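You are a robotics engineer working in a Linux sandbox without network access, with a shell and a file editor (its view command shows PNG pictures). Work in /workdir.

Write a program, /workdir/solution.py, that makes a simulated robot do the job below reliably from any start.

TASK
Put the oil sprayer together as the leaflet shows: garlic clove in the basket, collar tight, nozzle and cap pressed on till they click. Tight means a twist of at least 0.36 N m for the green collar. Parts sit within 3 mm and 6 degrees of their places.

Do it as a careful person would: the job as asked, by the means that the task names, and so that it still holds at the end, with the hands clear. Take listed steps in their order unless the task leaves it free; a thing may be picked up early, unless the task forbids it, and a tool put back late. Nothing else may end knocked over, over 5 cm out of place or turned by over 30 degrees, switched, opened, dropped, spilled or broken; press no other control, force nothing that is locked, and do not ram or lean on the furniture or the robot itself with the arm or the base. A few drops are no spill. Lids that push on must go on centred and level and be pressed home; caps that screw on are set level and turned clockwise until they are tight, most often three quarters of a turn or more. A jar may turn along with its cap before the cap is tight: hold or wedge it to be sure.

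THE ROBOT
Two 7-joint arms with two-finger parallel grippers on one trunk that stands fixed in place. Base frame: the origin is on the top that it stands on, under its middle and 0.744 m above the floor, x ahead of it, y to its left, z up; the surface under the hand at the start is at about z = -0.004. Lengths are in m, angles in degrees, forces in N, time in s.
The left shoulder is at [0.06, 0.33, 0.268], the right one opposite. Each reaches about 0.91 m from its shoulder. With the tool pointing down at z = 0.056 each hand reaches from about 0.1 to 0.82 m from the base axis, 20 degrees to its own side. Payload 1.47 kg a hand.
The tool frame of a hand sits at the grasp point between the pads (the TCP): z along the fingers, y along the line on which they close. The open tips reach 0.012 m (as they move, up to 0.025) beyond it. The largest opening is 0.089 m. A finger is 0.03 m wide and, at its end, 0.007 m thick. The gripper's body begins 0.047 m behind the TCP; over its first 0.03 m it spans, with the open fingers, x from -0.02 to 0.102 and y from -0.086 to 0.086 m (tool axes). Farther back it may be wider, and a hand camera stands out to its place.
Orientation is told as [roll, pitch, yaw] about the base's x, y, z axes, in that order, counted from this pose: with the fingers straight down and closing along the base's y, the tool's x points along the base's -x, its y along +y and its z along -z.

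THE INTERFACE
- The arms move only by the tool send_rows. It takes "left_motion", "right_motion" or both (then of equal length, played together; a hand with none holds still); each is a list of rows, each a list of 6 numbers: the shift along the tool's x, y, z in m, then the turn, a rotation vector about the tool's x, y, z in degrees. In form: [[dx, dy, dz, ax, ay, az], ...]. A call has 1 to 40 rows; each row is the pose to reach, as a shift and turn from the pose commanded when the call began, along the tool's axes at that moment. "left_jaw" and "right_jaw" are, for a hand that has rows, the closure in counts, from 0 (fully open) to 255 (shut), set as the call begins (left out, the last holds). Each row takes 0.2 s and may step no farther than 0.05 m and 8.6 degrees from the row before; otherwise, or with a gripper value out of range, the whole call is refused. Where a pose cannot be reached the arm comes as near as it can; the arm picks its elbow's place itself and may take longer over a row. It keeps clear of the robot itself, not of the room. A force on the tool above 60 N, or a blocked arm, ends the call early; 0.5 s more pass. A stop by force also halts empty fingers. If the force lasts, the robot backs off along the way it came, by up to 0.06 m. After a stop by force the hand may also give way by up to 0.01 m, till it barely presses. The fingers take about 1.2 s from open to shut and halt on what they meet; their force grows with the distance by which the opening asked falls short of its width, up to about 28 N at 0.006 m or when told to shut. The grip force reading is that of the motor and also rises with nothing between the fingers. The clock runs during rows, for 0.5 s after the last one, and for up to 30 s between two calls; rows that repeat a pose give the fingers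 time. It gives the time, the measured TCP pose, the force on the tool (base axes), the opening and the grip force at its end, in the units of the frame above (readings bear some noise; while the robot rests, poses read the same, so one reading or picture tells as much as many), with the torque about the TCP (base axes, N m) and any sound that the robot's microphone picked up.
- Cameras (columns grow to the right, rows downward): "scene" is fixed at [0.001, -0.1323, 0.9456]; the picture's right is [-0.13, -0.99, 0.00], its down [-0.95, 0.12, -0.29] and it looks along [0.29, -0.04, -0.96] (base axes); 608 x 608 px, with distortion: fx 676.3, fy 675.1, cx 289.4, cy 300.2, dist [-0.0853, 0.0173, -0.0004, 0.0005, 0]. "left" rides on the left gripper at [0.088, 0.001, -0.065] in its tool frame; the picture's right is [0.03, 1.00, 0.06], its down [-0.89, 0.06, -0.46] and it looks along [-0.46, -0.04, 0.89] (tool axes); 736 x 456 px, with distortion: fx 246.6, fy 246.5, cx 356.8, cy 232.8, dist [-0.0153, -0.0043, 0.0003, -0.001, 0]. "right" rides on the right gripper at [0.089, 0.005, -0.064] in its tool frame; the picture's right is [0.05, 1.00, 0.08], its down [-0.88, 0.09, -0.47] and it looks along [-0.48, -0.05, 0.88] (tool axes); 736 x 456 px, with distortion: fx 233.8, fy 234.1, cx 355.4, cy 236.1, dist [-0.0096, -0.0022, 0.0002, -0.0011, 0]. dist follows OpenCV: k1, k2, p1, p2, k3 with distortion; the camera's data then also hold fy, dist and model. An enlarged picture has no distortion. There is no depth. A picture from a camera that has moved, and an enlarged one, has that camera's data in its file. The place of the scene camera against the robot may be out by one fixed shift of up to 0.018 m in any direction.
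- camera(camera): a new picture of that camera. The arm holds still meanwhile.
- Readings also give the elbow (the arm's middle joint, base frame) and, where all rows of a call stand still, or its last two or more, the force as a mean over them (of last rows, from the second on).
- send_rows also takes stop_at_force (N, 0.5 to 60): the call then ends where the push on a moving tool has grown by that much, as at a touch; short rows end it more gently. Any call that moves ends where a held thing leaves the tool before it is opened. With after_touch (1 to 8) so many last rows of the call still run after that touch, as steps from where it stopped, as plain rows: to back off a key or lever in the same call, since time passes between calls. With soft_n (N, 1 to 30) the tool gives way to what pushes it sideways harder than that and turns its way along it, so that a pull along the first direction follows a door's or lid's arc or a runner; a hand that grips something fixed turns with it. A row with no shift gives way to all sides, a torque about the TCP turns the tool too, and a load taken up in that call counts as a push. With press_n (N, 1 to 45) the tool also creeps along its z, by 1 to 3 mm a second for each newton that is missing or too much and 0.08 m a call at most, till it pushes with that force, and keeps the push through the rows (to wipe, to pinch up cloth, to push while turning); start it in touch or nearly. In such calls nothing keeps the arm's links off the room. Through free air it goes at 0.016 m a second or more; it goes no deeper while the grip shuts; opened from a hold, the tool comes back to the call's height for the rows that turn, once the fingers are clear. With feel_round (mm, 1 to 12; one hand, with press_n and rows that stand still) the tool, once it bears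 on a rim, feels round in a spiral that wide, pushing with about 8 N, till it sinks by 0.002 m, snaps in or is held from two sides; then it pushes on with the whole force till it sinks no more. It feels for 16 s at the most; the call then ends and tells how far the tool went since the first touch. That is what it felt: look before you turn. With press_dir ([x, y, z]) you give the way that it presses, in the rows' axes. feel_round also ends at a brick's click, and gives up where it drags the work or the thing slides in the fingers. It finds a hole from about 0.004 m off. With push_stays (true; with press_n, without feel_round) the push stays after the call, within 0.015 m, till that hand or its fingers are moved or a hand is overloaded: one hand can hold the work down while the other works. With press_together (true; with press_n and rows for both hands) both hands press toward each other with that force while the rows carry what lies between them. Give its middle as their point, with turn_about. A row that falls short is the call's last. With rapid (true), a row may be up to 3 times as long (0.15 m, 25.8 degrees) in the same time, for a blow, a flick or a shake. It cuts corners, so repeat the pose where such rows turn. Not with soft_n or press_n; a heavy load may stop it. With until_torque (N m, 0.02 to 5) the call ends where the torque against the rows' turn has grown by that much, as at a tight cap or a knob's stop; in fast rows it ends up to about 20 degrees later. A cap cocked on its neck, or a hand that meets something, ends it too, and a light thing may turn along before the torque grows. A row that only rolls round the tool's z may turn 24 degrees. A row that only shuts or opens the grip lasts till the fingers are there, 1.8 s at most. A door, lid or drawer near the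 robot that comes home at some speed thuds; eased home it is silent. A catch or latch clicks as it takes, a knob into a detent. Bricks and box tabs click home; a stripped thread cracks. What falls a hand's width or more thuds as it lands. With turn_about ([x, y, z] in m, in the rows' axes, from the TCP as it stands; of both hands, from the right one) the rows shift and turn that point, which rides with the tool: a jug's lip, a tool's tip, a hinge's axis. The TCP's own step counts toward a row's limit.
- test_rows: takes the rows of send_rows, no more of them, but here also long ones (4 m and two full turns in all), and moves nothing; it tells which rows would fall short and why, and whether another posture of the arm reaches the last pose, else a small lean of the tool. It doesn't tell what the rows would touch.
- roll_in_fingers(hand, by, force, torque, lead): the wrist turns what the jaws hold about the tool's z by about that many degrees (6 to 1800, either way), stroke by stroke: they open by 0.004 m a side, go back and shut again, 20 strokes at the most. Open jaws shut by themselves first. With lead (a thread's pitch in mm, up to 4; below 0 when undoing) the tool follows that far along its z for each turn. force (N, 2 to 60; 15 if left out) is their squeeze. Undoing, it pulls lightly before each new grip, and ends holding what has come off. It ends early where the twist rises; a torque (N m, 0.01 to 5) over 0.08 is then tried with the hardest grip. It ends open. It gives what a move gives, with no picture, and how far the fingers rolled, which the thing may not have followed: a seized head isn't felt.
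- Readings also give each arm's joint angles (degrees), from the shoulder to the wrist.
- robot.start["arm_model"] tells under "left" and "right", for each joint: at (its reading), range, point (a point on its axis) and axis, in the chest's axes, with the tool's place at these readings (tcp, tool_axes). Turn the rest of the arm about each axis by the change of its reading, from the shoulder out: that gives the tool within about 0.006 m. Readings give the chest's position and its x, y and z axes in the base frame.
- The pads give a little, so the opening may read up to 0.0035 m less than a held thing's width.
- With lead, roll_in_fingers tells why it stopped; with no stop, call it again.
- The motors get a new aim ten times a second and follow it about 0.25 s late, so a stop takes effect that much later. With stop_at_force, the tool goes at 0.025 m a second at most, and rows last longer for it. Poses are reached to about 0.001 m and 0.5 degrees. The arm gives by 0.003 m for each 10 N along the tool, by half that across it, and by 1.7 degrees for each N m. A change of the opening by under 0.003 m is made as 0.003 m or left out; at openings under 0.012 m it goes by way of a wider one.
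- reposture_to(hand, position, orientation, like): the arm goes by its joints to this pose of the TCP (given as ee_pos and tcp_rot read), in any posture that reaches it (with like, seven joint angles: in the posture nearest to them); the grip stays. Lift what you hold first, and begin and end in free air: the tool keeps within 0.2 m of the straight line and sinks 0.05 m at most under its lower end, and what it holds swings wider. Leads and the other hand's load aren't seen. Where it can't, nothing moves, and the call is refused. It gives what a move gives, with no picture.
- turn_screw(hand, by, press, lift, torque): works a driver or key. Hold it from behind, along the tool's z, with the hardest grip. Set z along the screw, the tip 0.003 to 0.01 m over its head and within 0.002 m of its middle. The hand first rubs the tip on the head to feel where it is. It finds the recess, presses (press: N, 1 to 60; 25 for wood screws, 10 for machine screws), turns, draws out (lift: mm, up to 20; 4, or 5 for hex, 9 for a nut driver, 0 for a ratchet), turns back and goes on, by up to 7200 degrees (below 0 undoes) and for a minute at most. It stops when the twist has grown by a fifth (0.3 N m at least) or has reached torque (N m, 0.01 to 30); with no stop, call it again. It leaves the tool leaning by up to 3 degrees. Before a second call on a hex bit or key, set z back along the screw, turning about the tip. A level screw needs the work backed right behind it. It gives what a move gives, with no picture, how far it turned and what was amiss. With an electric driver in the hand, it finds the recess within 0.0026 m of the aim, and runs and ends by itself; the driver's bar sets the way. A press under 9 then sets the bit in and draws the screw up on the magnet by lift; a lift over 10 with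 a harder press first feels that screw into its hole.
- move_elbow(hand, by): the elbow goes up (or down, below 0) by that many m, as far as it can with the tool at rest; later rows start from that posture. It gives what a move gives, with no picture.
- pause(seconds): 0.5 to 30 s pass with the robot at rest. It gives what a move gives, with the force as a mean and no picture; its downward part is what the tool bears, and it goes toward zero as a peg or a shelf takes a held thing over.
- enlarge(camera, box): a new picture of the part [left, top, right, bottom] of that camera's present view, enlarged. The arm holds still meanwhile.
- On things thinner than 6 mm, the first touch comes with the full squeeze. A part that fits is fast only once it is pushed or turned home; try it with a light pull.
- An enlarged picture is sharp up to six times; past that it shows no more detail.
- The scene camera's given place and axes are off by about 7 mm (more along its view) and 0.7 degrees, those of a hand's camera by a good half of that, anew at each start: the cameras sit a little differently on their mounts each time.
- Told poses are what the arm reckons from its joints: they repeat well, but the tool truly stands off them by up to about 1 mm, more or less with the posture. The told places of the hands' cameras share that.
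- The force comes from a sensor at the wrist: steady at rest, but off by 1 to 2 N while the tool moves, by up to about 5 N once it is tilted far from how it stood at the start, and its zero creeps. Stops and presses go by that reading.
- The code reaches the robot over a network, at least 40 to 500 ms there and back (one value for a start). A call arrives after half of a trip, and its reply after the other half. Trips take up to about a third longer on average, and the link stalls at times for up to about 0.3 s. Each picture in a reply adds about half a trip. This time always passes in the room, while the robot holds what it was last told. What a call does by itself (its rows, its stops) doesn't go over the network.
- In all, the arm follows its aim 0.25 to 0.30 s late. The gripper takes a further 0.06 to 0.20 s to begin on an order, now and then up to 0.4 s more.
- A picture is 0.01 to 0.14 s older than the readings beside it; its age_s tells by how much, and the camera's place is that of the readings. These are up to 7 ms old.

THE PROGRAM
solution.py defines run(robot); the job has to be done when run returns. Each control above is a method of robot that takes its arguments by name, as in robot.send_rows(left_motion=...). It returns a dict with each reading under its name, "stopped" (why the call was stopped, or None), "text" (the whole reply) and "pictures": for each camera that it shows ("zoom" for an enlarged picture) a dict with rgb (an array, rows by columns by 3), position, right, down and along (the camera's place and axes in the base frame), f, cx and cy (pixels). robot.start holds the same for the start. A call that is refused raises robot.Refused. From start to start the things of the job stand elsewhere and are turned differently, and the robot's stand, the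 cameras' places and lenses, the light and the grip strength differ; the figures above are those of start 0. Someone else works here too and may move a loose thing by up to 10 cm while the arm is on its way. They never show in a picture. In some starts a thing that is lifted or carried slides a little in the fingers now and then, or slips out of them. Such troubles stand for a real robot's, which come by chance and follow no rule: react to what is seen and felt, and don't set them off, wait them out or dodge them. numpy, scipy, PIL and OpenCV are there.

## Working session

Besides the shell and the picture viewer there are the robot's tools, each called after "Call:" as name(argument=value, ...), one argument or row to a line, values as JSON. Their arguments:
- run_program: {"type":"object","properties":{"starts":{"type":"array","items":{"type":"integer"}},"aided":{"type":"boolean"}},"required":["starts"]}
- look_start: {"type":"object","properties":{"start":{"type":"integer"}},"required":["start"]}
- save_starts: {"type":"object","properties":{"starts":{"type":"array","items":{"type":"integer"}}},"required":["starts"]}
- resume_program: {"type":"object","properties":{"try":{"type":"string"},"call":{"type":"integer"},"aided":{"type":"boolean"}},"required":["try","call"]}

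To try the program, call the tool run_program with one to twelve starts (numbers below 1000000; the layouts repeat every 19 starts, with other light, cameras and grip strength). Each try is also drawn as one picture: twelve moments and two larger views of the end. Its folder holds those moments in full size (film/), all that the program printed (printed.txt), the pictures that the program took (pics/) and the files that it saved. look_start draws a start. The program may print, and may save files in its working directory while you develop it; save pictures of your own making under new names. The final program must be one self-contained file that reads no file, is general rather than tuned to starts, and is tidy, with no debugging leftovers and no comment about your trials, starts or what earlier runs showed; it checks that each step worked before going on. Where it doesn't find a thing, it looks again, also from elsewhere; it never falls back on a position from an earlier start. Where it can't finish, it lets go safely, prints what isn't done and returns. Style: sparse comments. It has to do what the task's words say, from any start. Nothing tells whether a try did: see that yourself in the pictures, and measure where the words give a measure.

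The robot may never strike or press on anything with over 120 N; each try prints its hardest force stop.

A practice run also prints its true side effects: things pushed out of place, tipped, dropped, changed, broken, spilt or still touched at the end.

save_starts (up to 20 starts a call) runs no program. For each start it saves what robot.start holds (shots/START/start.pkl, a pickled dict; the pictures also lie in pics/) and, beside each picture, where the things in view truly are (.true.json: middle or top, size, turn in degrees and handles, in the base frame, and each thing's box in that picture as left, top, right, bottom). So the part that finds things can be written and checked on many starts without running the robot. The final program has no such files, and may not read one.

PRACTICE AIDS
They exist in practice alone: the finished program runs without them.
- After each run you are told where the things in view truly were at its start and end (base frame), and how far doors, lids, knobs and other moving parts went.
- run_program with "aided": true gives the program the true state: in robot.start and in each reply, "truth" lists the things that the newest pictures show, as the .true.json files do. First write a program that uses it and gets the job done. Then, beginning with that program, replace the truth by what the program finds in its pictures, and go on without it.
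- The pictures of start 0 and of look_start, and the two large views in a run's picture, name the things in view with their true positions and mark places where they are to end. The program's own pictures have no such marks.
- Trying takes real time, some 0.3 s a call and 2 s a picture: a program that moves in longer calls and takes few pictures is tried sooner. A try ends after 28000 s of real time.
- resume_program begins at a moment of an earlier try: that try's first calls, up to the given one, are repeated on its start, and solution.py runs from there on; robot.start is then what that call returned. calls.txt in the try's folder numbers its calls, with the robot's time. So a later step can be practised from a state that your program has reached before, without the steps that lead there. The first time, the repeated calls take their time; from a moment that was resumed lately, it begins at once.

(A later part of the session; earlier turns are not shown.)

```bash
cd /workdir && cat src/f_job.py
```

```text
from e_plan import *

# Poses of the hand (x, y, heading, pitch) from which the table is searched.
SURVEY = [(0.30, -0.62, -90, 0), (0.35, -0.46, -90, 25), (0.28, -0.36, -90, 0), (0.40, -0.46, 0, 0),
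          (0.30, -0.56, 90, 25), (0.37, -0.33, 90, 0), (0.28, -0.30, 90, 25), (0.33, -0.02, 90, 0),
          (0.27, 0.08, 90, 25), (0.38, 0.10, 0, 0), (0.24, -0.16, 0, 0), (0.39, -0.14, 0, 0), (0.35, -0.10, -90, 25)]
SURVEY_SHIFTS = [(0, 0, 0.30), (-0.02, 0.035, 0.29), (0.0, -0.04, 0.33)]
# Sideways corrections in mm, ahead and to the left of the camera's side, for a part that does not go in.
NUDGES = [(0, 0), (0, 0), (1.3, 0), (-1.3, 0), (0, 1.3), (0, -1.3), (2.4, 0), (-2.4, 0)]
LEFT_PARK = np.array([0.33, 0.42, 0.36])
TOUCH = 4
TWIST = 0.46
LEAST_TWIST = 0.38
TRIES = 6


class Job:
    def __init__(self, robot):
        self.link = Link(robot)
        self.right, self.left = Arm(self.link, "right"), Arm(self.link, "left")
        self.eye, self.scene = Eye(self.right), Scene()
        self.shifts = cycle(SURVEY_SHIFTS)
        self.held = None  # the part in the right hand, in the tool's frame
        self.hold = None  # the left hand's hold on the bottle
        self.offered = None  # the part that was last let go over the bottle
        self.done = []

    def survey(self):
        arm, views, shift = self.right, [], np.array(next(self.shifts))
        arm.straighten()
        for x, y, heading, pitch in SURVEY:
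            arm.glide(shift + [x, y, 0], heading, pitch, FULL_GAP)
            views.append(self.eye.overview())
        self.eye.mount, features = calibrate(views)
        self.scene.survey(views, features)

    def confirm(self, name, views, rise=0.0005, growth=0.003):
        """Checks in the pictures that the part is still in its place, and notes that place more exactly."""
        scene = self.scene
        part = scene.parts[name]
        play = freedoms([0.003, 0.003, rise], [0, 0, 20], growth)
        seen, score = scene.locate([part], grid(0.012, 0.001), views, play, scene.others(name), part.middle)
        self.note("confirm", seen, score)
        if score < (0.2 if name == "clove" else 0.3):
            raise Failed(f"the {name} is no longer where it was")
        scene.update(seen)
        return seen

    def note(self, *args):
        pass

    def load(self):
        return self.held.moved(self.right.position, self.right.axes, np.zeros(3))

    def take(self, part):
        self.held = part.moved(-self.right.position, self.right.axes.T, self.right.position)

    def hand_at(self, sole, axes):
        """Where the hand must be for the held part to stand on that point."""
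        return sole - self.held.moved(0, axes, np.zeros(3)).sole

    def look_at_load(self):
        """Sees how the part sits in the fingers, and gives the tool axes that would hold it upright."""
        part, axes = self.load(), self.right.axes
        if part.name != "clove":
            view = self.eye.look(part.foot + 0.7 * part.height * part.axis, max(0.07, 0.9 * part.height))
            seen, score = self.scene.locate_held(part, view)
            self.note("held", seen, score, part)
            if score > 0.25:
                part = seen
                self.take(part)
            if part.tilt < 25 and np.radians(part.tilt) * max(part.height, 2 * part.radius) > 0.0012:
                axes = Rotation.align_vectors([UP], [part.axis])[0].as_matrix() @ axes
        return axes

    def pick(self, name):
        """Takes the part, and tells by how much the hand has to pitch to stand it up."""
        arm, scene = self.right, self.scene
        if name not in scene.parts:
            raise Failed(f"the {name} was not found")
        part = scene.parts[name]
        width, gap = grip_width(part), grip_width(part) + OPENING
        grips = top_grips(part) if standing(part) else side_grips(part, scene.table)
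        for clearance, grip in islice(ranked(arm, grips, scene.cloud(scene.group(name)), gap), 8):
            arm.travel(np.r_[grip.position[:2], max(TRAVEL_Z, grip.position[2] + 0.1)], grip.heading, grip.pitch, gap)
            if arm.reaches((grip.position, attitude(grip.heading, grip.pitch))):
                break
        else:
            raise Failed(f"the {name} is out of reach")
        self.note("grip", clearance, grip)

        def aim():
            seen = scene.parts[name]
            yaw = wrap(bearing(seen.axis) - bearing(part.axis)) * (abs(part.axis[2]) < 0.9)
            position = seen.middle + turn("z", yaw) @ (grip.position - part.middle)
            return np.r_[position[:2], grip.position[2]], attitude(grip.heading + yaw, grip.pitch)

        views = [self.eye.look(part.middle, 0.22)]
        self.confirm(name, views)
        position, axes = aim()
        above = np.r_[position[:2], part.highest + 0.02 + hand_depth(axes, gap)]
        arm.go(above, axes, stop_at_force=8)
        point = scene.parts[name].middle + 0.2 * (part.highest - part.lowest) * UP
        views.append(self.eye.look(point, max(0.07, (0.9 if standing(part) else 1.2) * part.height)))
        seen = self.confirm(name, views if name == "clove" else views[1:], growth=0.003 if name == "clove" else 0.01)
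        position, axes = aim()
        if np.linalg.norm(arm.row(np.r_[position[:2], arm.position[2]], axes) / np.repeat([0.002, 4], 3)) > 1:
            arm.go(np.r_[position[:2], above[2]], axes)
        arm.move(position, axes, stop_at_force=TOUCH)
        if arm.position[2] > position[2] + 0.003:
            raise Failed(f"the fingers met something beside the {name}")
        arm.jaws(0)
        if abs(arm.gap + 0.0005 - width) > 0.004:
            raise Failed(f"the fingers missed the {name}")
        arm.held_gap, across = arm.gap, arm.axes[:, 1]
        self.take(seen.moved(across * (across @ (arm.position - seen.middle))))
        self.offered = None
        return grip.swing

    def carry(self, soles, lift, swing=0):
        """Takes the held part to lift above the handiest of the points, no higher than it must, and tells which."""
        arm, scene = self.right, self.scene
        heading0, pitch = angles_of(arm.axes) + np.array([0, swing])
        cloud = scene.cloud(scene.group(self.held.name))
        options = [Option(-0.0003 * rank - 0.00002 * abs(wrap(heading - heading0)),
                          self.hand_at(sole + 0.004 * UP, attitude(heading, pitch)), heading, pitch)
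                   for rank, sole in enumerate(soles) for heading in heading0 + np.arange(0, 360, 10)]
        beside = cloud if len(soles) > 1 else scene.cloud(scene.stack + [self.held.name])
        clearance, goal = next(ranked(arm, options, beside, arm.gap + OPENING), (0, None))
        if goal is None:
            raise Failed(f"the {self.held.name} cannot be brought to its place")
        self.note("carry", clearance, goal)
        tree, skin = cKDTree(cloud), self.held.skin(0.006)
        lowest = goal.position[2] + lift - 0.004

        def clear(at, axes):
            points = at + skin @ axes.T
            return min(tree.query(points)[0].min(), hand_clearance(cloud, at, axes, arm.gap),
                       points[:, 2].min() - scene.table, at[2] - hand_depth(axes, arm.gap) - scene.table) > 0.014

        height = max(lowest, arm.position[2] + 0.02)
        while height < 0.32 and not all(clear(*pose) for pose in arm.way(
                np.r_[arm.position[:2], height], np.r_[goal.position[:2], height], goal.heading, pitch)):
            height += 0.015
        arm.rise(height)
        arm.glide(np.r_[goal.position[:2], height], goal.heading, pitch)
        if height > lowest + 0.002:
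            arm.go(np.r_[goal.position[:2], lowest], stop_at_force=8)
        return min(soles, key=lambda sole: np.linalg.norm(sole - self.load().sole))

    def lower(self, sole, axes, above):
        """Lines the held part up above the point and lowers it until it touches; tells how high it stopped."""
        arm = self.right
        arm.go(self.hand_at(sole + above * UP, axes), axes, step=0.015)
        for _ in range(3):
            miss = (sole - self.load().sole) * [1, 1, 0]
            if np.linalg.norm(miss) > 0.0005:
                arm.shift(0.6 * miss)
        arm.tare()
        arm.shift((sole[2] - 0.003 - self.load().sole[2]) * UP, step=0.005, stop_at_force=TOUCH)
        return self.load().sole[2] - sole[2]

    def release(self):
        arm, part = self.right, self.load()
        self.held = None
        arm.jaws(arm.gap + OPENING)
        arm.rise(max(arm.position[2] + 0.05, part.highest + 0.02 + hand_depth(arm.axes, arm.gap)))
        return part

    def set_down(self, spots=None, swing=0):
        scene = self.scene
        if spots is None:
            spots = free_spots(self.right, scene.cloud(scene.group(self.held.name)), self.load().middle)[0][:12]
        sole = self.carry([np.r_[spot, scene.table] for spot in spots], 0.025, swing)
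        if self.lower(sole, self.look_at_load(), 0.015) > 0.012:
            scene.fixtures = np.vstack([scene.fixtures, columns(self.load().sole[None], scene.table)])
            raise Failed(f"something is in the way under the {self.held.name}")
        part = self.release()
        axis = UP if part.tilt < 25 and part.name != "clove" else part.axis
        scene.update(scene.resting(part.name, part.middle, axis, part.scale))

    def clicked(self):
        return "snap" in str(self.link.heard)

    def bear(self, start, rise):
        """Moves up or down under load, keeping over the start; the arm bends outward as it pushes."""
        arm = self.right
        aside = 0.5 * (start - arm.position) + 0.00015 * arm.force + 0.22 * rise * toward(bearing(start - arm.base))
        return arm.shift(np.r_[aside[:2], rise])

    def push(self, force):
        """Pushes down till the click or up to the force, eases off, and tells how far the hand sank."""
        arm, start = self.right, self.right.position
        for _ in range(16):
            if self.clicked() or arm.force[2] > force - 2 or arm.position[2] < start[2] - 0.012:
                break
            if self.bear(start, -min(0.0045, 0.0006 * (force - arm.force[2]))):
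                break
        sunk = start[2] - arm.position[2]
        self.note("push", arm.force, arm.position - start)
        for _ in range(10):
            if -2 < arm.force[2] < (0.8 if self.held else 5):
                break
            self.bear(start, 0.00055 * arm.force[2])
        return sunk

    def insert(self):
        """Sets the held part onto the bottle."""
        arm, scene, name = self.right, self.scene, self.held.name
        onto = STEPS[name].onto
        self.carry([seat(scene, name)], entry(scene) - seat(scene, name)[2] + 0.025)
        self.offered, over, axes = name, arm.position, arm.axes
        ahead = turn("z", angles_of(axes)[0])
        self.link.heard.clear()
        for nudge in NUDGES:
            arm.rise(over[2])
            arm.go(over - 0.03 * ahead[:, 0], step=0.015)
            self.confirm(onto, [self.eye.look(scene.parts[onto].top - 0.015 * UP, 0.1)], rise=0.001)
            sole = seat(scene, name) + ahead[:, :2] @ nudge * 0.001
            high = self.lower(sole, self.look_at_load(), entry(scene) - sole[2] + 0.006)
            if not self.sits(high):
                arm.shift(-(high + 0.003) * UP, step=0.005, stop_at_force=TOUCH)
                high = self.load().sole[2] - sole[2]
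            self.note("lowered", self.load(), high, nudge)
            if self.sits(high) and (name != "nozzle" or high < 0.007 or self.push(13) > 0.0008):
                return self.release()
        raise Failed(f"the {name} does not go in")

    def sits(self, high):
        """Whether the held part is far enough in to be let go; the fingertips may reach the rim before it."""
        arm, name = self.right, self.held.name
        tips = arm.position[2] - hand_depth(arm.axes, arm.gap) - entry(self.scene)
        return high < 0.001 * STEPS[name].slack or (name in ("basket", "clove", "seal") and tips < 0.003)

    def inspect(self, name):
        """Looks for the part on the bottle, and tells whether it sits level and at its height there."""
        arm, scene = self.right, self.scene
        part = Part(name, scene.scale, seat(scene, name))
        if np.linalg.norm(arm.position - part.top) > 0.09:
            self.hover(part.top + 0.06 * UP, FULL_GAP / 2)
        view = self.eye.look(part.top - 0.015 * UP, 0.1)
        poses = [part.moved(rise * UP) for rise in (0, -0.002, 0.002, 0.004, 0.006, 0.009)]
        others = [scene.parts[below] for below in scene.stack if below != name]
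        play = freedoms([0.002, 0.002, 0.003], [3, 3, 0])
        seen, score = scene.locate(poses, grid(0.005, 0.001), [view], play, others, part.top)
        self.note("inspect", seen, score, part)
        if score < 0.3:
            return None
        scene.parts[name] = seen
        return seen.top[2] < part.top[2] + 0.003 and seen.tilt < 4.5

    def hover(self, point, gap, offset=np.zeros(3)):
        """Brings the TCP, or what lies at the offset from it, to a point above the bottle."""
        arm, now = self.right, angles_of(self.right.axes)[0]
        options = [Option(-0.00003 * abs(by), point - attitude(now + by) @ offset, now + by, 0)
                   for by in range(-180, 180, 10)]
        best = next(ranked(arm, options, self.scene.cloud(self.scene.stack), gap), (0, options[18]))[1]
        arm.travel(np.r_[best.position[:2], max(point[2], TRAVEL_Z)], best.heading, 0, gap)
        arm.go(best.position, stop_at_force=8)

    def press(self, name, force):
        """Presses on the part's top with the fingertips."""
        arm, part = self.right, self.scene.parts[name]
        gap = {"pump": 0, "nozzle": 0, "cap": 0.016}.get(name, 0.026)
        self.hover(part.top + (tip_reach(gap) + 0.014) * UP, gap)
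        arm.tare()
        arm.shift(-0.022 * UP, step=0.003, stop_at_force=TOUCH)
        self.push(force)
        arm.go(arm.position + 0.02 * UP)
        arm.go(arm.position + 0.02 * UP, step=0.005, gap=0.05)

    def clove_inside(self):
        """Looks down the basket: its smooth floor shows sharp edges only where the clove lies."""
        basket = self.scene.parts["basket"]
        self.hover(basket.top + 0.07 * UP, FULL_GAP / 2, self.eye.place * [1, 1, 0])
        view = self.eye.look(basket.top, 0.07)
        basket = self.confirm("basket", [view])
        floor = view.flatten(tone(view.rgb).mean(2), basket.foot + [-0.016, -0.016, 0.002], 0.0005, (65, 65))
        inside = np.hypot(*np.mgrid[-32:33, -32:33]) < 21
        sharpness = np.percentile(ndimage.gaussian_gradient_magnitude(floor, 1)[inside], 97)
        self.note("bore", float(sharpness), np.percentile(floor[inside], [3, 50, 97]))
        return sharpness > 0.08

    def stand_up(self, name):
        for _ in range(4):
            if name not in self.scene.parts or standing(self.scene.parts[name]):
                return
            self.set_down(swing=self.pick(name))
        raise Failed(f"the {name} does not stand up")

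    def place_bottle(self):
        missing = [name for name in STEPS if name not in self.scene.parts]
        if missing:
            raise Failed(f"not found: {', '.join(missing)}")
        self.stand_up("bottle")
        spot = work_spot(self.scene, self.right, self.left)
        if spot is not None:
            self.pick("bottle")
            self.set_down([spot])
            bottle = self.scene.parts["bottle"]
            self.confirm("bottle", [self.eye.look(bottle.top - 0.015 * UP, 0.1)])

    def install(self, name):
        scene = self.scene
        check = self.clove_inside if name == "clove" else lambda: self.inspect(name)
        seated = check() if self.offered == name else None
        if not seated and not (seated is False and name in CLICKING):
            self.stand_up(name)
            self.pick(name)
            self.insert()
            seated = check()
        if seated is False and name in CLICKING:
            seated = scene.parts[name].tilt < 10
        elif seated is False and name != "clove":
            self.press(name, 7)
            seated = check()
        if not seated:
            raise Failed(f"the {name} does not sit in its place")
        scene.stack.append(name)
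        if name == "clove":
            scene.update(Part(name, scene.scale, scene.parts["basket"].foot + 0.002 * UP))
        else:
            seen = scene.parts[name]
            scene.update(Part(name, seen.scale, seen.top - seen.height * UP))
        if name == "basket":
            self.clove_inside()

    def click(self, name):
        if not self.clicked():
            if self.inspect(name) is None:
                raise Failed(f"the {name} is not on the bottle")
            self.press(name, 52)
        if not self.inspect(name) or not self.clicked():
            raise Failed(f"the {name} did not click")

    def stand_back(self):
        self.right.travel(self.right.base + [0.26, -0.2, 0.3], -90)

    def hold_bottle(self):
        left, bottle = self.left, self.scene.parts["bottle"]
        hold = best_hold(left, bottle, self.scene.cloud(self.scene.stack))
        if hold.position is None:
            raise Failed("the left hand cannot reach the bottle")
        self.note("hold", hold)
        self.stand_back()
        ready, level = np.array([0.28, 0, 0.3]), attitude(-90, LEVEL)
        if abs(left.axes[2, 2]) > 0.5:
            left.go(np.array([0.33, 0.25, 0.36]))
        left.reposture(ready, level, left.chain.solve(ready, level, LEVEL_POSTURE, 6)[0])
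        self.hold = hold
        left.go(np.r_[hold.position[:2], 0.22], attitude(hold.heading, LEVEL))
        left.go(hold.position, attitude(hold.heading, LEVEL), stop_at_force=8)
        left.jaws(0)
        if abs(left.gap - 2 * bottle.radius) > 0.005:
            raise Failed("the left hand missed the bottle")

    def release_bottle(self):
        self.stand_back()
        self.left.jaws(FULL_GAP)
        self.left.rise(0.22)
        self.left.go(np.array([0.32, 0.08, 0.3]), attitude(-90, LEVEL))
        self.hold = None

    def twist(self, angle, rate, **options):
        """Sets the jaws, then rolls the tool clockwise by the angle; tells whether the torque stopped it."""
        count = int(np.ceil(abs(angle) / rate))
        stopped = self.right.send([[0, 0, 0, 0, 0, angle * i / count] for i in range(count + 1)], **options)
        if stopped and "torque" not in stopped:
            raise Failed("the hand met something while it turned the collar")
        return bool(stopped)

    def tighten(self):
        arm, scene = self.right, self.scene
        self.hold_bottle()
        collar = scene.parts["collar"]
        first = min(self.hold.heading + 55, bearing(collar.foot - arm.base) + 140)
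        last = max(self.hold.heading - 55, bearing(collar.foot - arm.base) - 145)
        width, axes = grip_width(collar), attitude(first)
        reach = (0.006 + tip_reach(width)) * UP
        arm.travel(np.r_[collar.foot[:2], TRAVEL_Z], first, 0, width + OPENING)
        arm.go(collar.foot + reach + 0.05 * UP)
        grip = self.confirm("collar", [self.eye.look(collar.top - 0.015 * UP, 0.1)], rise=0.002).foot + reach
        arm.go(grip, axes, stop_at_force=8)
        turned, tight = 0, False
        while not tight and turned < 2100:
            torque = TWIST if turned < 1650 else LEAST_TWIST
            arm.jaws(0)
            if abs(arm.gap - width) > 0.004:
                raise Failed("the fingers missed the collar")
            stopped = self.twist(first - last, 12, press_n=5, until_torque=torque)
            stroke = wrap(first - angles_of(arm.axes)[0])
            turned += stroke
            self.twist(-max(stroke, 1), 22, gap=width + OPENING)
            arm.go(grip - UP * min(0.007, LEAD * turned / 360), axes)
            if stopped:
                tight = self.twist(24, 1.5, gap=0, until_torque=torque)
                self.twist(-max(wrap(first - angles_of(arm.axes)[0]), 1), 22, gap=width + OPENING)
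            self.note("stroke", turned, stopped, tight)
        arm.go(arm.position + 0.05 * UP)
        scene.tight = True
        seated = self.inspect("collar")
        self.release_bottle()
        if not (tight and seated):
            raise Failed("the collar is not tight")

    def withdraw(self):
        """Puts down what is held and takes both hands clear."""
        arm = self.right
        if arm.held_gap:
            self.set_down()
        self.held = None
        if arm.shut:
            arm.jaws(arm.gap + OPENING)
        arm.rise(0.3)
        if self.hold:
            self.release_bottle()

    def persist(self, step, *args):
        """Does the step; after a mishap, clears the hands, looks at everything anew and tries again."""
        for attempt in range(TRIES):
            try:
                if attempt or self.scene.table is None:
                    self.withdraw()
                    self.park_left()
                    self.survey()
                return step(*args)
            except Failed as failure:
                print(f"Trouble: {failure}.")
        raise Failed("out of tries")

    def park_left(self):
        left = self.left
        if abs(left.axes[2, 2]) < 0.5:
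            spot = np.array([0.33, 0.25, 0.36])
            left.reposture(spot, DOWN, [50, -41, -21, 128, -14, 92, -147])
        if np.linalg.norm(left.position - LEFT_PARK) > 0.01:
            left.go(LEFT_PARK)

    def plan(self):
        yield "bottle in place", self.place_bottle
        for name in list(STEPS)[1:]:
            yield f"{name} put on", self.install, name
            if name == "collar":
                yield "collar tight", self.tighten
            if name in CLICKING:
                yield f"{name} clicked home", self.click, name


def run(robot, job_class=Job):
    cv2.setNumThreads(1)
    job = job_class(robot)
    steps = list(job.plan())
    try:
        while steps:
            job.persist(*steps[0][1:])
            steps.pop(0)
    except Failed:
        print("Not done:", ", ".join(step[0] for step in steps))
    try:
        job.withdraw()
        job.stand_back()
    except Failed as failure:
        print(f"The hands are not clear: {failure}.")
```

```bash
cd /workdir && cat src/a_motion.py src/b_view.py
```

```text
"""Assembles the oil sprayer: basket, clove, seal, pump, collar, nozzle and cap go onto the bottle.

The right hand finds the parts with its camera and fits them; the left hand holds the bottle
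while the collar is screwed tight. Lengths are in m and angles in degrees unless noted.
"""
from collections import namedtuple
from itertools import cycle, islice

import cv2
import numpy as np
from scipy import ndimage
from scipy.spatial import cKDTree
from scipy.spatial.transform import Rotation

UP = np.array([0.0, 0.0, 1.0])
DOWN = np.diag([-1.0, 1.0, -1.0])
FULL_GAP = 0.0889
TRAVEL_Z = 0.23


class Failed(Exception):
    """A step did not work."""


class Lost(Failed):
    """The held part has left the fingers."""


def wrap(angle):
    return (angle + 180) % 360 - 180


def unit(v):
    return v / np.maximum(np.linalg.norm(v, axis=-1, keepdims=True), 1e-12)


def bearing(v):
    return np.degrees(np.arctan2(v[1], v[0]))


def turn(axis, angle):
    return Rotation.from_euler(axis, angle, degrees=True).as_matrix()


def toward(heading):
    return turn("z", heading)[:, 0]


def attitude(heading, pitch=0):
    """Tool axes with the camera's side toward heading; pitch swings the fingers to that side."""
    return turn("z", heading + 180) @ DOWN @ turn("y", pitch)


def angles_of(axes):
    return wrap(bearing(axes[:, 1]) + 90), np.degrees(np.arctan2(axes[2, 0], -axes[2, 2]))


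def tip_reach(gap):
    """How far the fingertips stand beyond the TCP; they swing on a parallelogram."""
    return np.sqrt(0.055 ** 2 - (0.035465 - (FULL_GAP - gap) / 2) ** 2) - 0.030039


def hand_boxes(gap):
    """The hand as boxes in tool axes: x from, x to, |y| from, |y| to, and z at their front."""
    half, tip = gap / 2, tip_reach(gap)
    return np.array([[-0.015, 0.015, half, half + 0.007, tip],
                     [-0.015, 0.015, half, half + 0.014, tip - 0.008],
                     [-0.012, 0.012, 0, half + 0.030, tip - 0.038],
                     [-0.012, 0.012, 0, max(0.058, half + 0.042), -0.032],
                     [-0.021, 0.021, 0, 0.052, -0.045],
                     [-0.055, 0.000, 0, 0.025, -0.077],
                     [-0.032, 0.032, 0, 0.048, -0.077],
                     [0.000, 0.113, 0, 0.020, -0.058]])


def hand_depth(axes, gap):
    """How far the hand reaches below its TCP."""
    boxes = hand_boxes(gap)
    return -np.min(boxes[:, :2] * axes[2, 0] + boxes[:, 4:] * axes[2, 2])


def hand_clearance(cloud, position, axes, gap):
    """Least distance from the points to the hand and wrist; below zero if some lie inside."""
    x, y, z = ((cloud - position) @ axes).T
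    near = (np.abs(x - 0.03) < 0.11) & (np.abs(y) < 0.11) & (z < 0.05) & (z > -0.28)
    x, y, z, boxes = x[near, None], np.abs(y[near, None]), z[near, None], hand_boxes(gap)
    dx = np.maximum(np.maximum(boxes[:, 0] - x, x - boxes[:, 1]), 0)
    dy = np.maximum(np.maximum(boxes[:, 2] - y, y - boxes[:, 3]), 0)
    distance = np.sqrt((dx ** 2 + dy ** 2 + np.maximum(z - boxes[:, 4], 0) ** 2).min(1))
    return distance.min(initial=0.025) - 1e-4 * np.sum(distance == 0)


class Chain:
    """Kinematics of one arm, used to choose among its postures."""

    def __init__(self, model, chest):
        self.axis = unit(np.array(model["axis"], float))
        self.point = np.array(model["point"]) + chest
        self.tcp = np.array(model["tcp"]) + chest
        self.tool = np.array(model["tool_axes"]).T
        self.at = np.array(model["at"])
        self.low, self.high = np.array(model["range"], float).T

    def forward(self, q):
        turns = Rotation.from_rotvec(self.axis * np.radians(q - self.at)[:, None]).as_matrix()
        rot, shift, points, axes = np.eye(3), np.zeros(3), [], []
        for joint, point, axis in zip(turns, self.point, self.axis):
            points.append(rot @ point + shift)
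            axes.append(rot @ axis)
            shift = shift + rot @ (point - joint @ point)
            rot = rot @ joint
        return rot @ self.tcp + shift, rot @ self.tool, np.array(points), np.array(axes)

    def solve(self, position, axes, seed, fixed):
        """Joint angles with one joint kept as seeded, and their least margin to the limits."""
        q = np.array(seed, float)
        for _ in range(80):
            at, tool, points, joint_axes = self.forward(q)
            error = np.r_[position - at, 0.2 * Rotation.from_matrix(axes @ tool.T).as_rotvec()]
            if np.linalg.norm(error) < 3e-4:
                q[::2] = wrap(q[::2])
                return q, np.minimum(q - self.low, self.high - q).min()
            jac = np.vstack([np.cross(joint_axes, at - points).T, 0.2 * joint_axes.T])
            jac[:, fixed] = 0
            step = jac.T @ np.linalg.solve(jac @ jac.T + 1e-5 * np.eye(6), error)
            q += np.degrees(step * min(1, 0.2 / np.abs(step).max()))
        return q, -99.0


class Link:
    """Calls the robot and keeps its latest readings and the sounds heard."""

    def __init__(self, robot):
        self.robot = robot
        self.now = robot.start
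        self.heard = []

    def call(self, name, **args):
        try:
            reply = getattr(self.robot, name)(**args)
        except self.robot.Refused as refusal:
            raise Failed(f"{name} was refused: {refusal}") from None
        if "right_ee_pos" in reply:
            self.now = reply
        if reply.get("heard"):
            self.heard.append(str(reply["heard"]))
        return reply


class Arm:
    """One arm, moved by poses in the base frame."""

    def __init__(self, link, side):
        start = link.robot.start
        self.link, self.side = link, side
        self.chain = Chain(start["arm_model"][side], np.array(start["chest position"]))
        self.base = self.chain.point[0] * [1, 1, 0]
        self.held_gap = None
        self.shut = False
        self.zero = np.zeros(3)

    def read(self, name):
        return np.array(self.link.now[f"{self.side}_{name}"], float)

    @property
    def position(self):
        return self.read("ee_pos")

    @property
    def axes(self):
        return turn("xyz", self.read("tcp_rot")) @ DOWN

    @property
    def gap(self):
        return float(self.read("finger_gap"))

    @property
    def force(self):
        return self.read("contact_force") - self.zero

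    def tare(self):
        self.zero = self.read("contact_force")

    def row(self, position, axes):
        now = self.axes
        twist = Rotation.from_matrix(now.T @ axes).as_rotvec(degrees=True)
        return np.r_[now.T @ (position - self.position), twist]

    def send(self, rows, gap=None, **options):
        """Plays the rows and tells why they were stopped, if they were."""
        options[f"{self.side}_motion"] = np.asarray(rows, float).tolist()
        if gap is not None:
            self.shut = gap == 0
            options[f"{self.side}_jaw"] = int(np.clip(255 * (1 - gap / FULL_GAP), 0, 255))
        stopped = self.link.call("send_rows", **options)["stopped"] or ""
        if self.held_gap and ("left the tool" in stopped or self.gap < 0.3 * self.held_gap):
            self.held_gap = None
            raise Lost("the part slipped out of the fingers")
        return stopped

    def jaws(self, gap):
        self.held_gap = None
        self.send([np.zeros(6)], gap=gap)

    def move(self, position, axes=None, step=0.035, hold=0, **options):
        axes = self.axes if axes is None else axes
        while True:
            row = self.row(position, axes)
            count = int(np.ceil(max(1, np.linalg.norm(row[:3]) / step, np.linalg.norm(row[3:]) / 8)))
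            rows = [row * min(1, (i + 1) / count) for i in range(count + hold)]
            stopped = self.send(rows[:40], **options)
            if stopped or len(rows) <= 40:
                return stopped

    def go(self, position, axes=None, **options):
        """A move through free air that has to arrive."""
        axes = self.axes if axes is None else axes
        for _ in range(3):
            if self.move(position, axes, hold=1, **options):
                raise Failed(f"the {self.side} hand met something on its way")
            miss = self.row(position, axes)
            if np.linalg.norm(miss[:3]) < 0.004 and np.linalg.norm(miss[3:]) < 2:
                return
        raise Failed(f"the {self.side} hand fell short of its goal")

    def shift(self, by, **options):
        return self.move(self.position + by, **options)

    def reaches(self, *poses):
        rows = [self.row(*pose).tolist() for pose in poses]
        return "fall short" not in self.link.call("test_rows", **{f"{self.side}_motion": rows})["text"]

    def reposture(self, position, axes, like):
        roll_pitch_yaw = Rotation.from_matrix(axes @ DOWN).as_euler("xyz", degrees=True)
        self.link.call("reposture_to", hand=self.side, position=[float(v) for v in position],
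                       orientation=roll_pitch_yaw.tolist(), like=[float(v) for v in like])

    def posture(self, position, heading, pitch=0):
        """Joint angles with the elbow up, and their least margin to the limits."""
        az = bearing(position - self.base)
        return self.chain.solve(position, attitude(heading, pitch), [az, -30, 0, 150, 0, 60, wrap(az - heading)], 2)

    def wrist_angle(self, position, heading):
        """Roughly the last joint's angle from the middle of its range."""
        return wrap(heading - bearing(position - self.base))

    def radius(self, position):
        return np.linalg.norm((position - self.base)[..., :2], axis=-1)

    def suits(self, position, heading, pitch):
        """Whether the pose is within the joints' ranges and keeps the hand off the arm's own base."""
        axes = attitude(heading, pitch)
        return (abs(self.wrist_angle(position, heading)) < 145
                and self.radius(position + axes @ [0.112, 0, -0.08]) > 0.105
                and self.radius(position + axes @ [0, 0, -0.1]) > 0.13
                and self.posture(position, heading, pitch)[1] > 4)

    def route(self, start, goal, step=0.035, least=1):
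        """Points on a way that bends round the arm's own base, each with the share of its main leg done."""
        def outside(point):
            return point + (point - self.base) * [1, 1, 0] * max(0, 0.22 / self.radius(point) - 1)

        def leg(a, b, count=0):
            count = int(np.ceil(max(count, np.linalg.norm(b - a) / step)))
            return [(a + (b - a) * (i + 1) / count, (i + 1) / count) for i in range(count)]

        return ([(at, 0) for at, _ in leg(start, outside(start))]
                + [(outside(at), share) for at, share in leg(outside(start), outside(goal), least)]
                + [(at, 1) for at, _ in leg(outside(goal), goal)])

    def way(self, start, goal, heading, pitch):
        """Poses from the start to the goal that turn the way that the wrist allows."""
        heading0, pitch0 = angles_of(self.axes)
        sweep = (bearing(goal - self.base) + self.wrist_angle(goal, heading)
                 - bearing(start - self.base) - self.wrist_angle(start, heading0))
        route = self.route(start, goal, 0.02 if self.held_gap else 0.035, 1 + np.hypot(sweep, pitch - pitch0) // 7.8)
        return [(at, attitude(heading0 + sweep * t, pitch0 + (pitch - pitch0) * t)) for at, t in route + route[-1:]]

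    def glide(self, position, heading, pitch=0, gap=None):
        poses = self.way(self.position, position, heading, pitch)
        for first in range(0, len(poses), 22):
            chunk = poses[first:first + 22]
            if self.send([self.row(*pose) for pose in chunk], gap=gap):
                raise Failed(f"the {self.side} hand met something on its way")
            miss = self.row(*chunk[-1])
            if np.linalg.norm(miss[:3]) > 0.004 or np.linalg.norm(miss[3:]) > 0.75:
                self.go(*chunk[-1])

    def rise(self, height):
        if self.position[2] < height - 0.002:
            self.move(np.r_[self.position[:2], height], step=0.02 if self.held_gap else 0.03, hold=1)

    def straighten(self):
        """Takes up the plain posture in the open air in front of the arm."""
        spot = self.base + [0.25, -0.22, 0.36]
        self.rise(0.38)
        self.reposture(spot, attitude(-90), self.posture(spot, -90)[0])

    def travel(self, position, heading, pitch=0, gap=None):
        self.rise(min(0.3, position[2]))
        q = self.read("joint angles")
        if not self.held_gap and (abs(q[2]) > 60 or abs(q[4]) > 120):
            self.straighten()
        self.glide(position, heading, pitch, gap)
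from a_motion import *

FAINT_EDGE = 0.1


def tone(rgb):
    return np.log(rgb.astype(np.float32) + 25)


class View:
    """An enlarged picture of a hand camera, with the hand's pose when it was taken."""

    def __init__(self, picture, position, axes, gap, mount):
        self.rgb = np.ascontiguousarray(picture["rgb"], np.uint8)
        self.f = float(picture["f"])
        self.middle = np.array([picture["cx"], picture["cy"]]) - 0.5
        self.size = np.array(self.rgb.shape[1::-1])
        self.told = np.array(picture["position"]), np.column_stack([picture[k] for k in ("right", "down", "along")])
        self.hand = position, axes, gap
        self.fields = {}
        self.correct(mount)

    def correct(self, offset):
        """Sets the camera's place: the told one, shifted and turned (rad) in its own axes."""
        origin, axes = self.told
        self.offset = np.array(offset, float)
        self.origin = origin + axes @ offset[:3]
        self.axes = axes @ Rotation.from_rotvec(offset[3:]).as_matrix()

    def project(self, points):
        local = (points - self.origin) @ self.axes
        return self.middle + self.f * local[..., :2] / np.maximum(local[..., 2:], 1e-3)

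    def rays(self, pixels):
        return unit(np.insert((pixels - self.middle) / self.f, 2, 1.0, axis=-1)) @ self.axes.T

    def past_fingers(self, points, margin=0.0006):
        """Whether the line of sight to each point is clear of the hand's own fingers."""
        position, axes, gap = self.hand
        eye, sight = (self.origin - position) @ axes, (points - self.origin) @ axes + 1e-9
        half, tip = gap / 2, tip_reach(gap)
        clear = np.ones(points.shape[:-1], bool)
        for low, high in (([-0.015, half, tip - 0.05], [0.015, half + 0.007, tip]),
                          ([-0.015, half, tip - 0.05], [0.015, half + 0.014, tip - 0.008]),
                          ([-0.017, half, -0.06], [0.017, half + 0.034, tip - 0.036])):
            for mirror in (1, -1):
                a = ((np.array(low) - margin) * [1, mirror, 1] - eye) / sight
                b = ((np.array(high) + margin) * [1, mirror, 1] - eye) / sight
                enter, leave = np.minimum(a, b).max(-1), np.maximum(a, b).min(-1)
                clear &= (enter > leave) | (enter > 1)
        return clear

    def shows(self, points, margin=0.0006):
        pixels = self.project(points)
        return ((pixels > 2) & (pixels < self.size - 3)).all(-1) & self.past_fingers(points, margin)

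    def open_mask(self):
        pixels = np.mgrid[0:self.size[0]:4, 0:self.size[1]:4].T + 1.5
        mask = self.shows(self.origin + self.rays(pixels), 0.0025).astype(np.uint8)
        return cv2.resize(mask, tuple(self.size), interpolation=cv2.INTER_NEAREST)

    def pixels_per_m(self, point):
        return self.f / max(0.03, (point - self.origin) @ self.axes[:, 2])

    def edges(self, blur):
        """Edge directions as doubled angles (cos, sin), near unit length on edges, and where the view is open."""
        if blur not in self.fields:
            smooth = cv2.GaussianBlur(tone(self.rgb), (0, 0), blur)
            gx, gy = (cv2.Sobel(smooth, -1, *d, scale=np.hypot(blur, 1) * 0.31) for d in ((1, 0), (0, 1)))
            xx, yy, xy = (np.einsum("ijk,ijk->ij", a, b) for a, b in ((gx, gx), (gy, gy), (gx, gy)))
            strongest = cv2.dilate(xx + yy, np.ones((2 * int(blur) + 1,) * 2)) + FAINT_EDGE ** 2
            self.fields[blur] = np.dstack([xx - yy, 2 * xy, strongest]) * (self.open_mask() / strongest)[..., None]
        return self.fields[blur]

    def flatten(self, image, corner, cell, shape, flags=cv2.INTER_LINEAR):
        """The image laid on a level plane through corner; rows run along x, columns along y."""
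        lens = np.array([[self.f, 0, self.middle[0]], [0, self.f, self.middle[1]], [0, 0, 1]])
        plane = np.column_stack([[0, cell, 0], [cell, 0, 0], corner - self.origin])
        return cv2.warpPerspective(image, lens @ self.axes.T @ plane, tuple(shape[::-1]),
                                   flags=flags | cv2.WARP_INVERSE_MAP)


def sample(image, pixels):
    return cv2.remap(image, pixels.astype(np.float32), None, cv2.INTER_LINEAR, borderMode=cv2.BORDER_REPLICATE)


MOUNT_DOUBT = np.array([0.003, 0.003, 0.007, 0.007, 0.007, 0.007])
POSE_DOUBT = np.array([0.0004] * 3 + [0.001] * 3)


def calibrate(views):
    """Finds how the camera sits on its mount from features that several pictures share."""
    sift, found = cv2.SIFT_create(900, contrastThreshold=0.02), []
    for view in views:
        keys, looks = sift.detectAndCompute(cv2.cvtColor(view.rgb, cv2.COLOR_RGB2GRAY), view.open_mask())
        found.append((np.array([key.pt for key in keys]), looks))
    pairs, sights = [], []
    for i, j in zip(*np.triu_indices(len(views), 1)):
        if min(len(found[i][0]), len(found[j][0])) < 5:
            continue
        for best, second in cv2.BFMatcher().knnMatch(found[i][1], found[j][1], 2):
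            if best.distance < 0.8 * second.distance:
                pairs.append((i, j))
                sights.append([views[v].rays(found[v][0][n]) @ views[v].axes
                               for v, n in ((i, best.queryIdx), (j, best.trainIdx))])
    pairs, sights = np.array(pairs), np.array(sights)
    told_origins, told_axes = (np.array([view.told[n] for view in views]) for n in (0, 1))

    def offsets(x):
        return x[:6] * MOUNT_DOUBT + x[6:].reshape(-1, 6) * POSE_DOUBT

    def misses(x):
        offset = offsets(x)
        origins = told_origins + np.einsum("vij,vj->vi", told_axes, offset[:, :3])
        axes = told_axes @ Rotation.from_rotvec(offset[:, 3:]).as_matrix()
        a, b = np.einsum("nkij,nkj->kni", axes[pairs], sights)
        across = np.cross(a, b)
        base = origins[pairs[:, 1]] - origins[pairs[:, 0]]
        depth = np.sum(np.cross(base, b) * across, 1) / np.sum(across ** 2, 1)
        return np.sum(base * unit(across), 1), origins[pairs[:, 0]] + depth[:, None] * a

    x = np.zeros(6 + 6 * len(views))
    miss, points = misses(x)
    sane = (np.abs(miss) < 0.025) & (points[:, 2] > -0.04) & (points[:, 2] < 0.27)
    pairs, sights = pairs[sane], sights[sane]
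    for spread in (0.008, 0.004, 0.002, 0.001, 0.0007, 0.0007):
        miss = misses(x)[0]
        jac = np.column_stack([misses(x + 0.01 * e)[0] - miss for e in np.eye(len(x))]) / 0.01
        weight = 0.5 / spread ** 2 / (1 + (miss / spread) ** 2) ** 2
        x -= np.linalg.solve((jac.T * weight) @ jac + np.eye(len(x)), jac.T @ (weight * miss) + x)
    for view, offset in zip(views, offsets(x)):
        view.correct(offset)
    miss, points = misses(x)
    return x[:6] * MOUNT_DOUBT, points[np.abs(miss) < 0.001]


class Eye:
    """The camera on a hand."""

    def __init__(self, arm):
        picture = arm.link.robot.start["pictures"][arm.side]
        self.arm, self.mount = arm, np.zeros(6)
        self.first = View(picture, arm.position, arm.axes, arm.gap, self.mount)

    @property
    def place(self):
        """Where the camera sits in the tool's frame."""
        (position, axes, _), (origin, own_axes) = self.first.hand, self.first.told
        return axes.T @ (origin + own_axes @ self.mount[:3] - position)

    def picture(self, middle, zoom):
        arm, size = self.arm, self.first.size
        half = size / 2 / np.clip(zoom, 1.01, 6)
        middle = np.clip(middle, half, size - half)
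        reply = arm.link.call("enlarge", camera=arm.side, box=[int(v) for v in (*middle - half, *middle + half)])
        return View(reply["pictures"]["zoom"], arm.position, arm.axes, arm.gap, self.mount)

    def overview(self):
        return self.picture(self.first.middle - [0, 0.13 * self.first.f], 400 / self.first.f)

    def look(self, point, span):
        """A picture that is span high at the point."""
        position, axes, _ = self.first.hand
        point = position + axes @ self.arm.axes.T @ (point - self.arm.position)
        return self.picture(self.first.project(point), self.first.size[1] / span / self.first.pixels_per_m(point))
```

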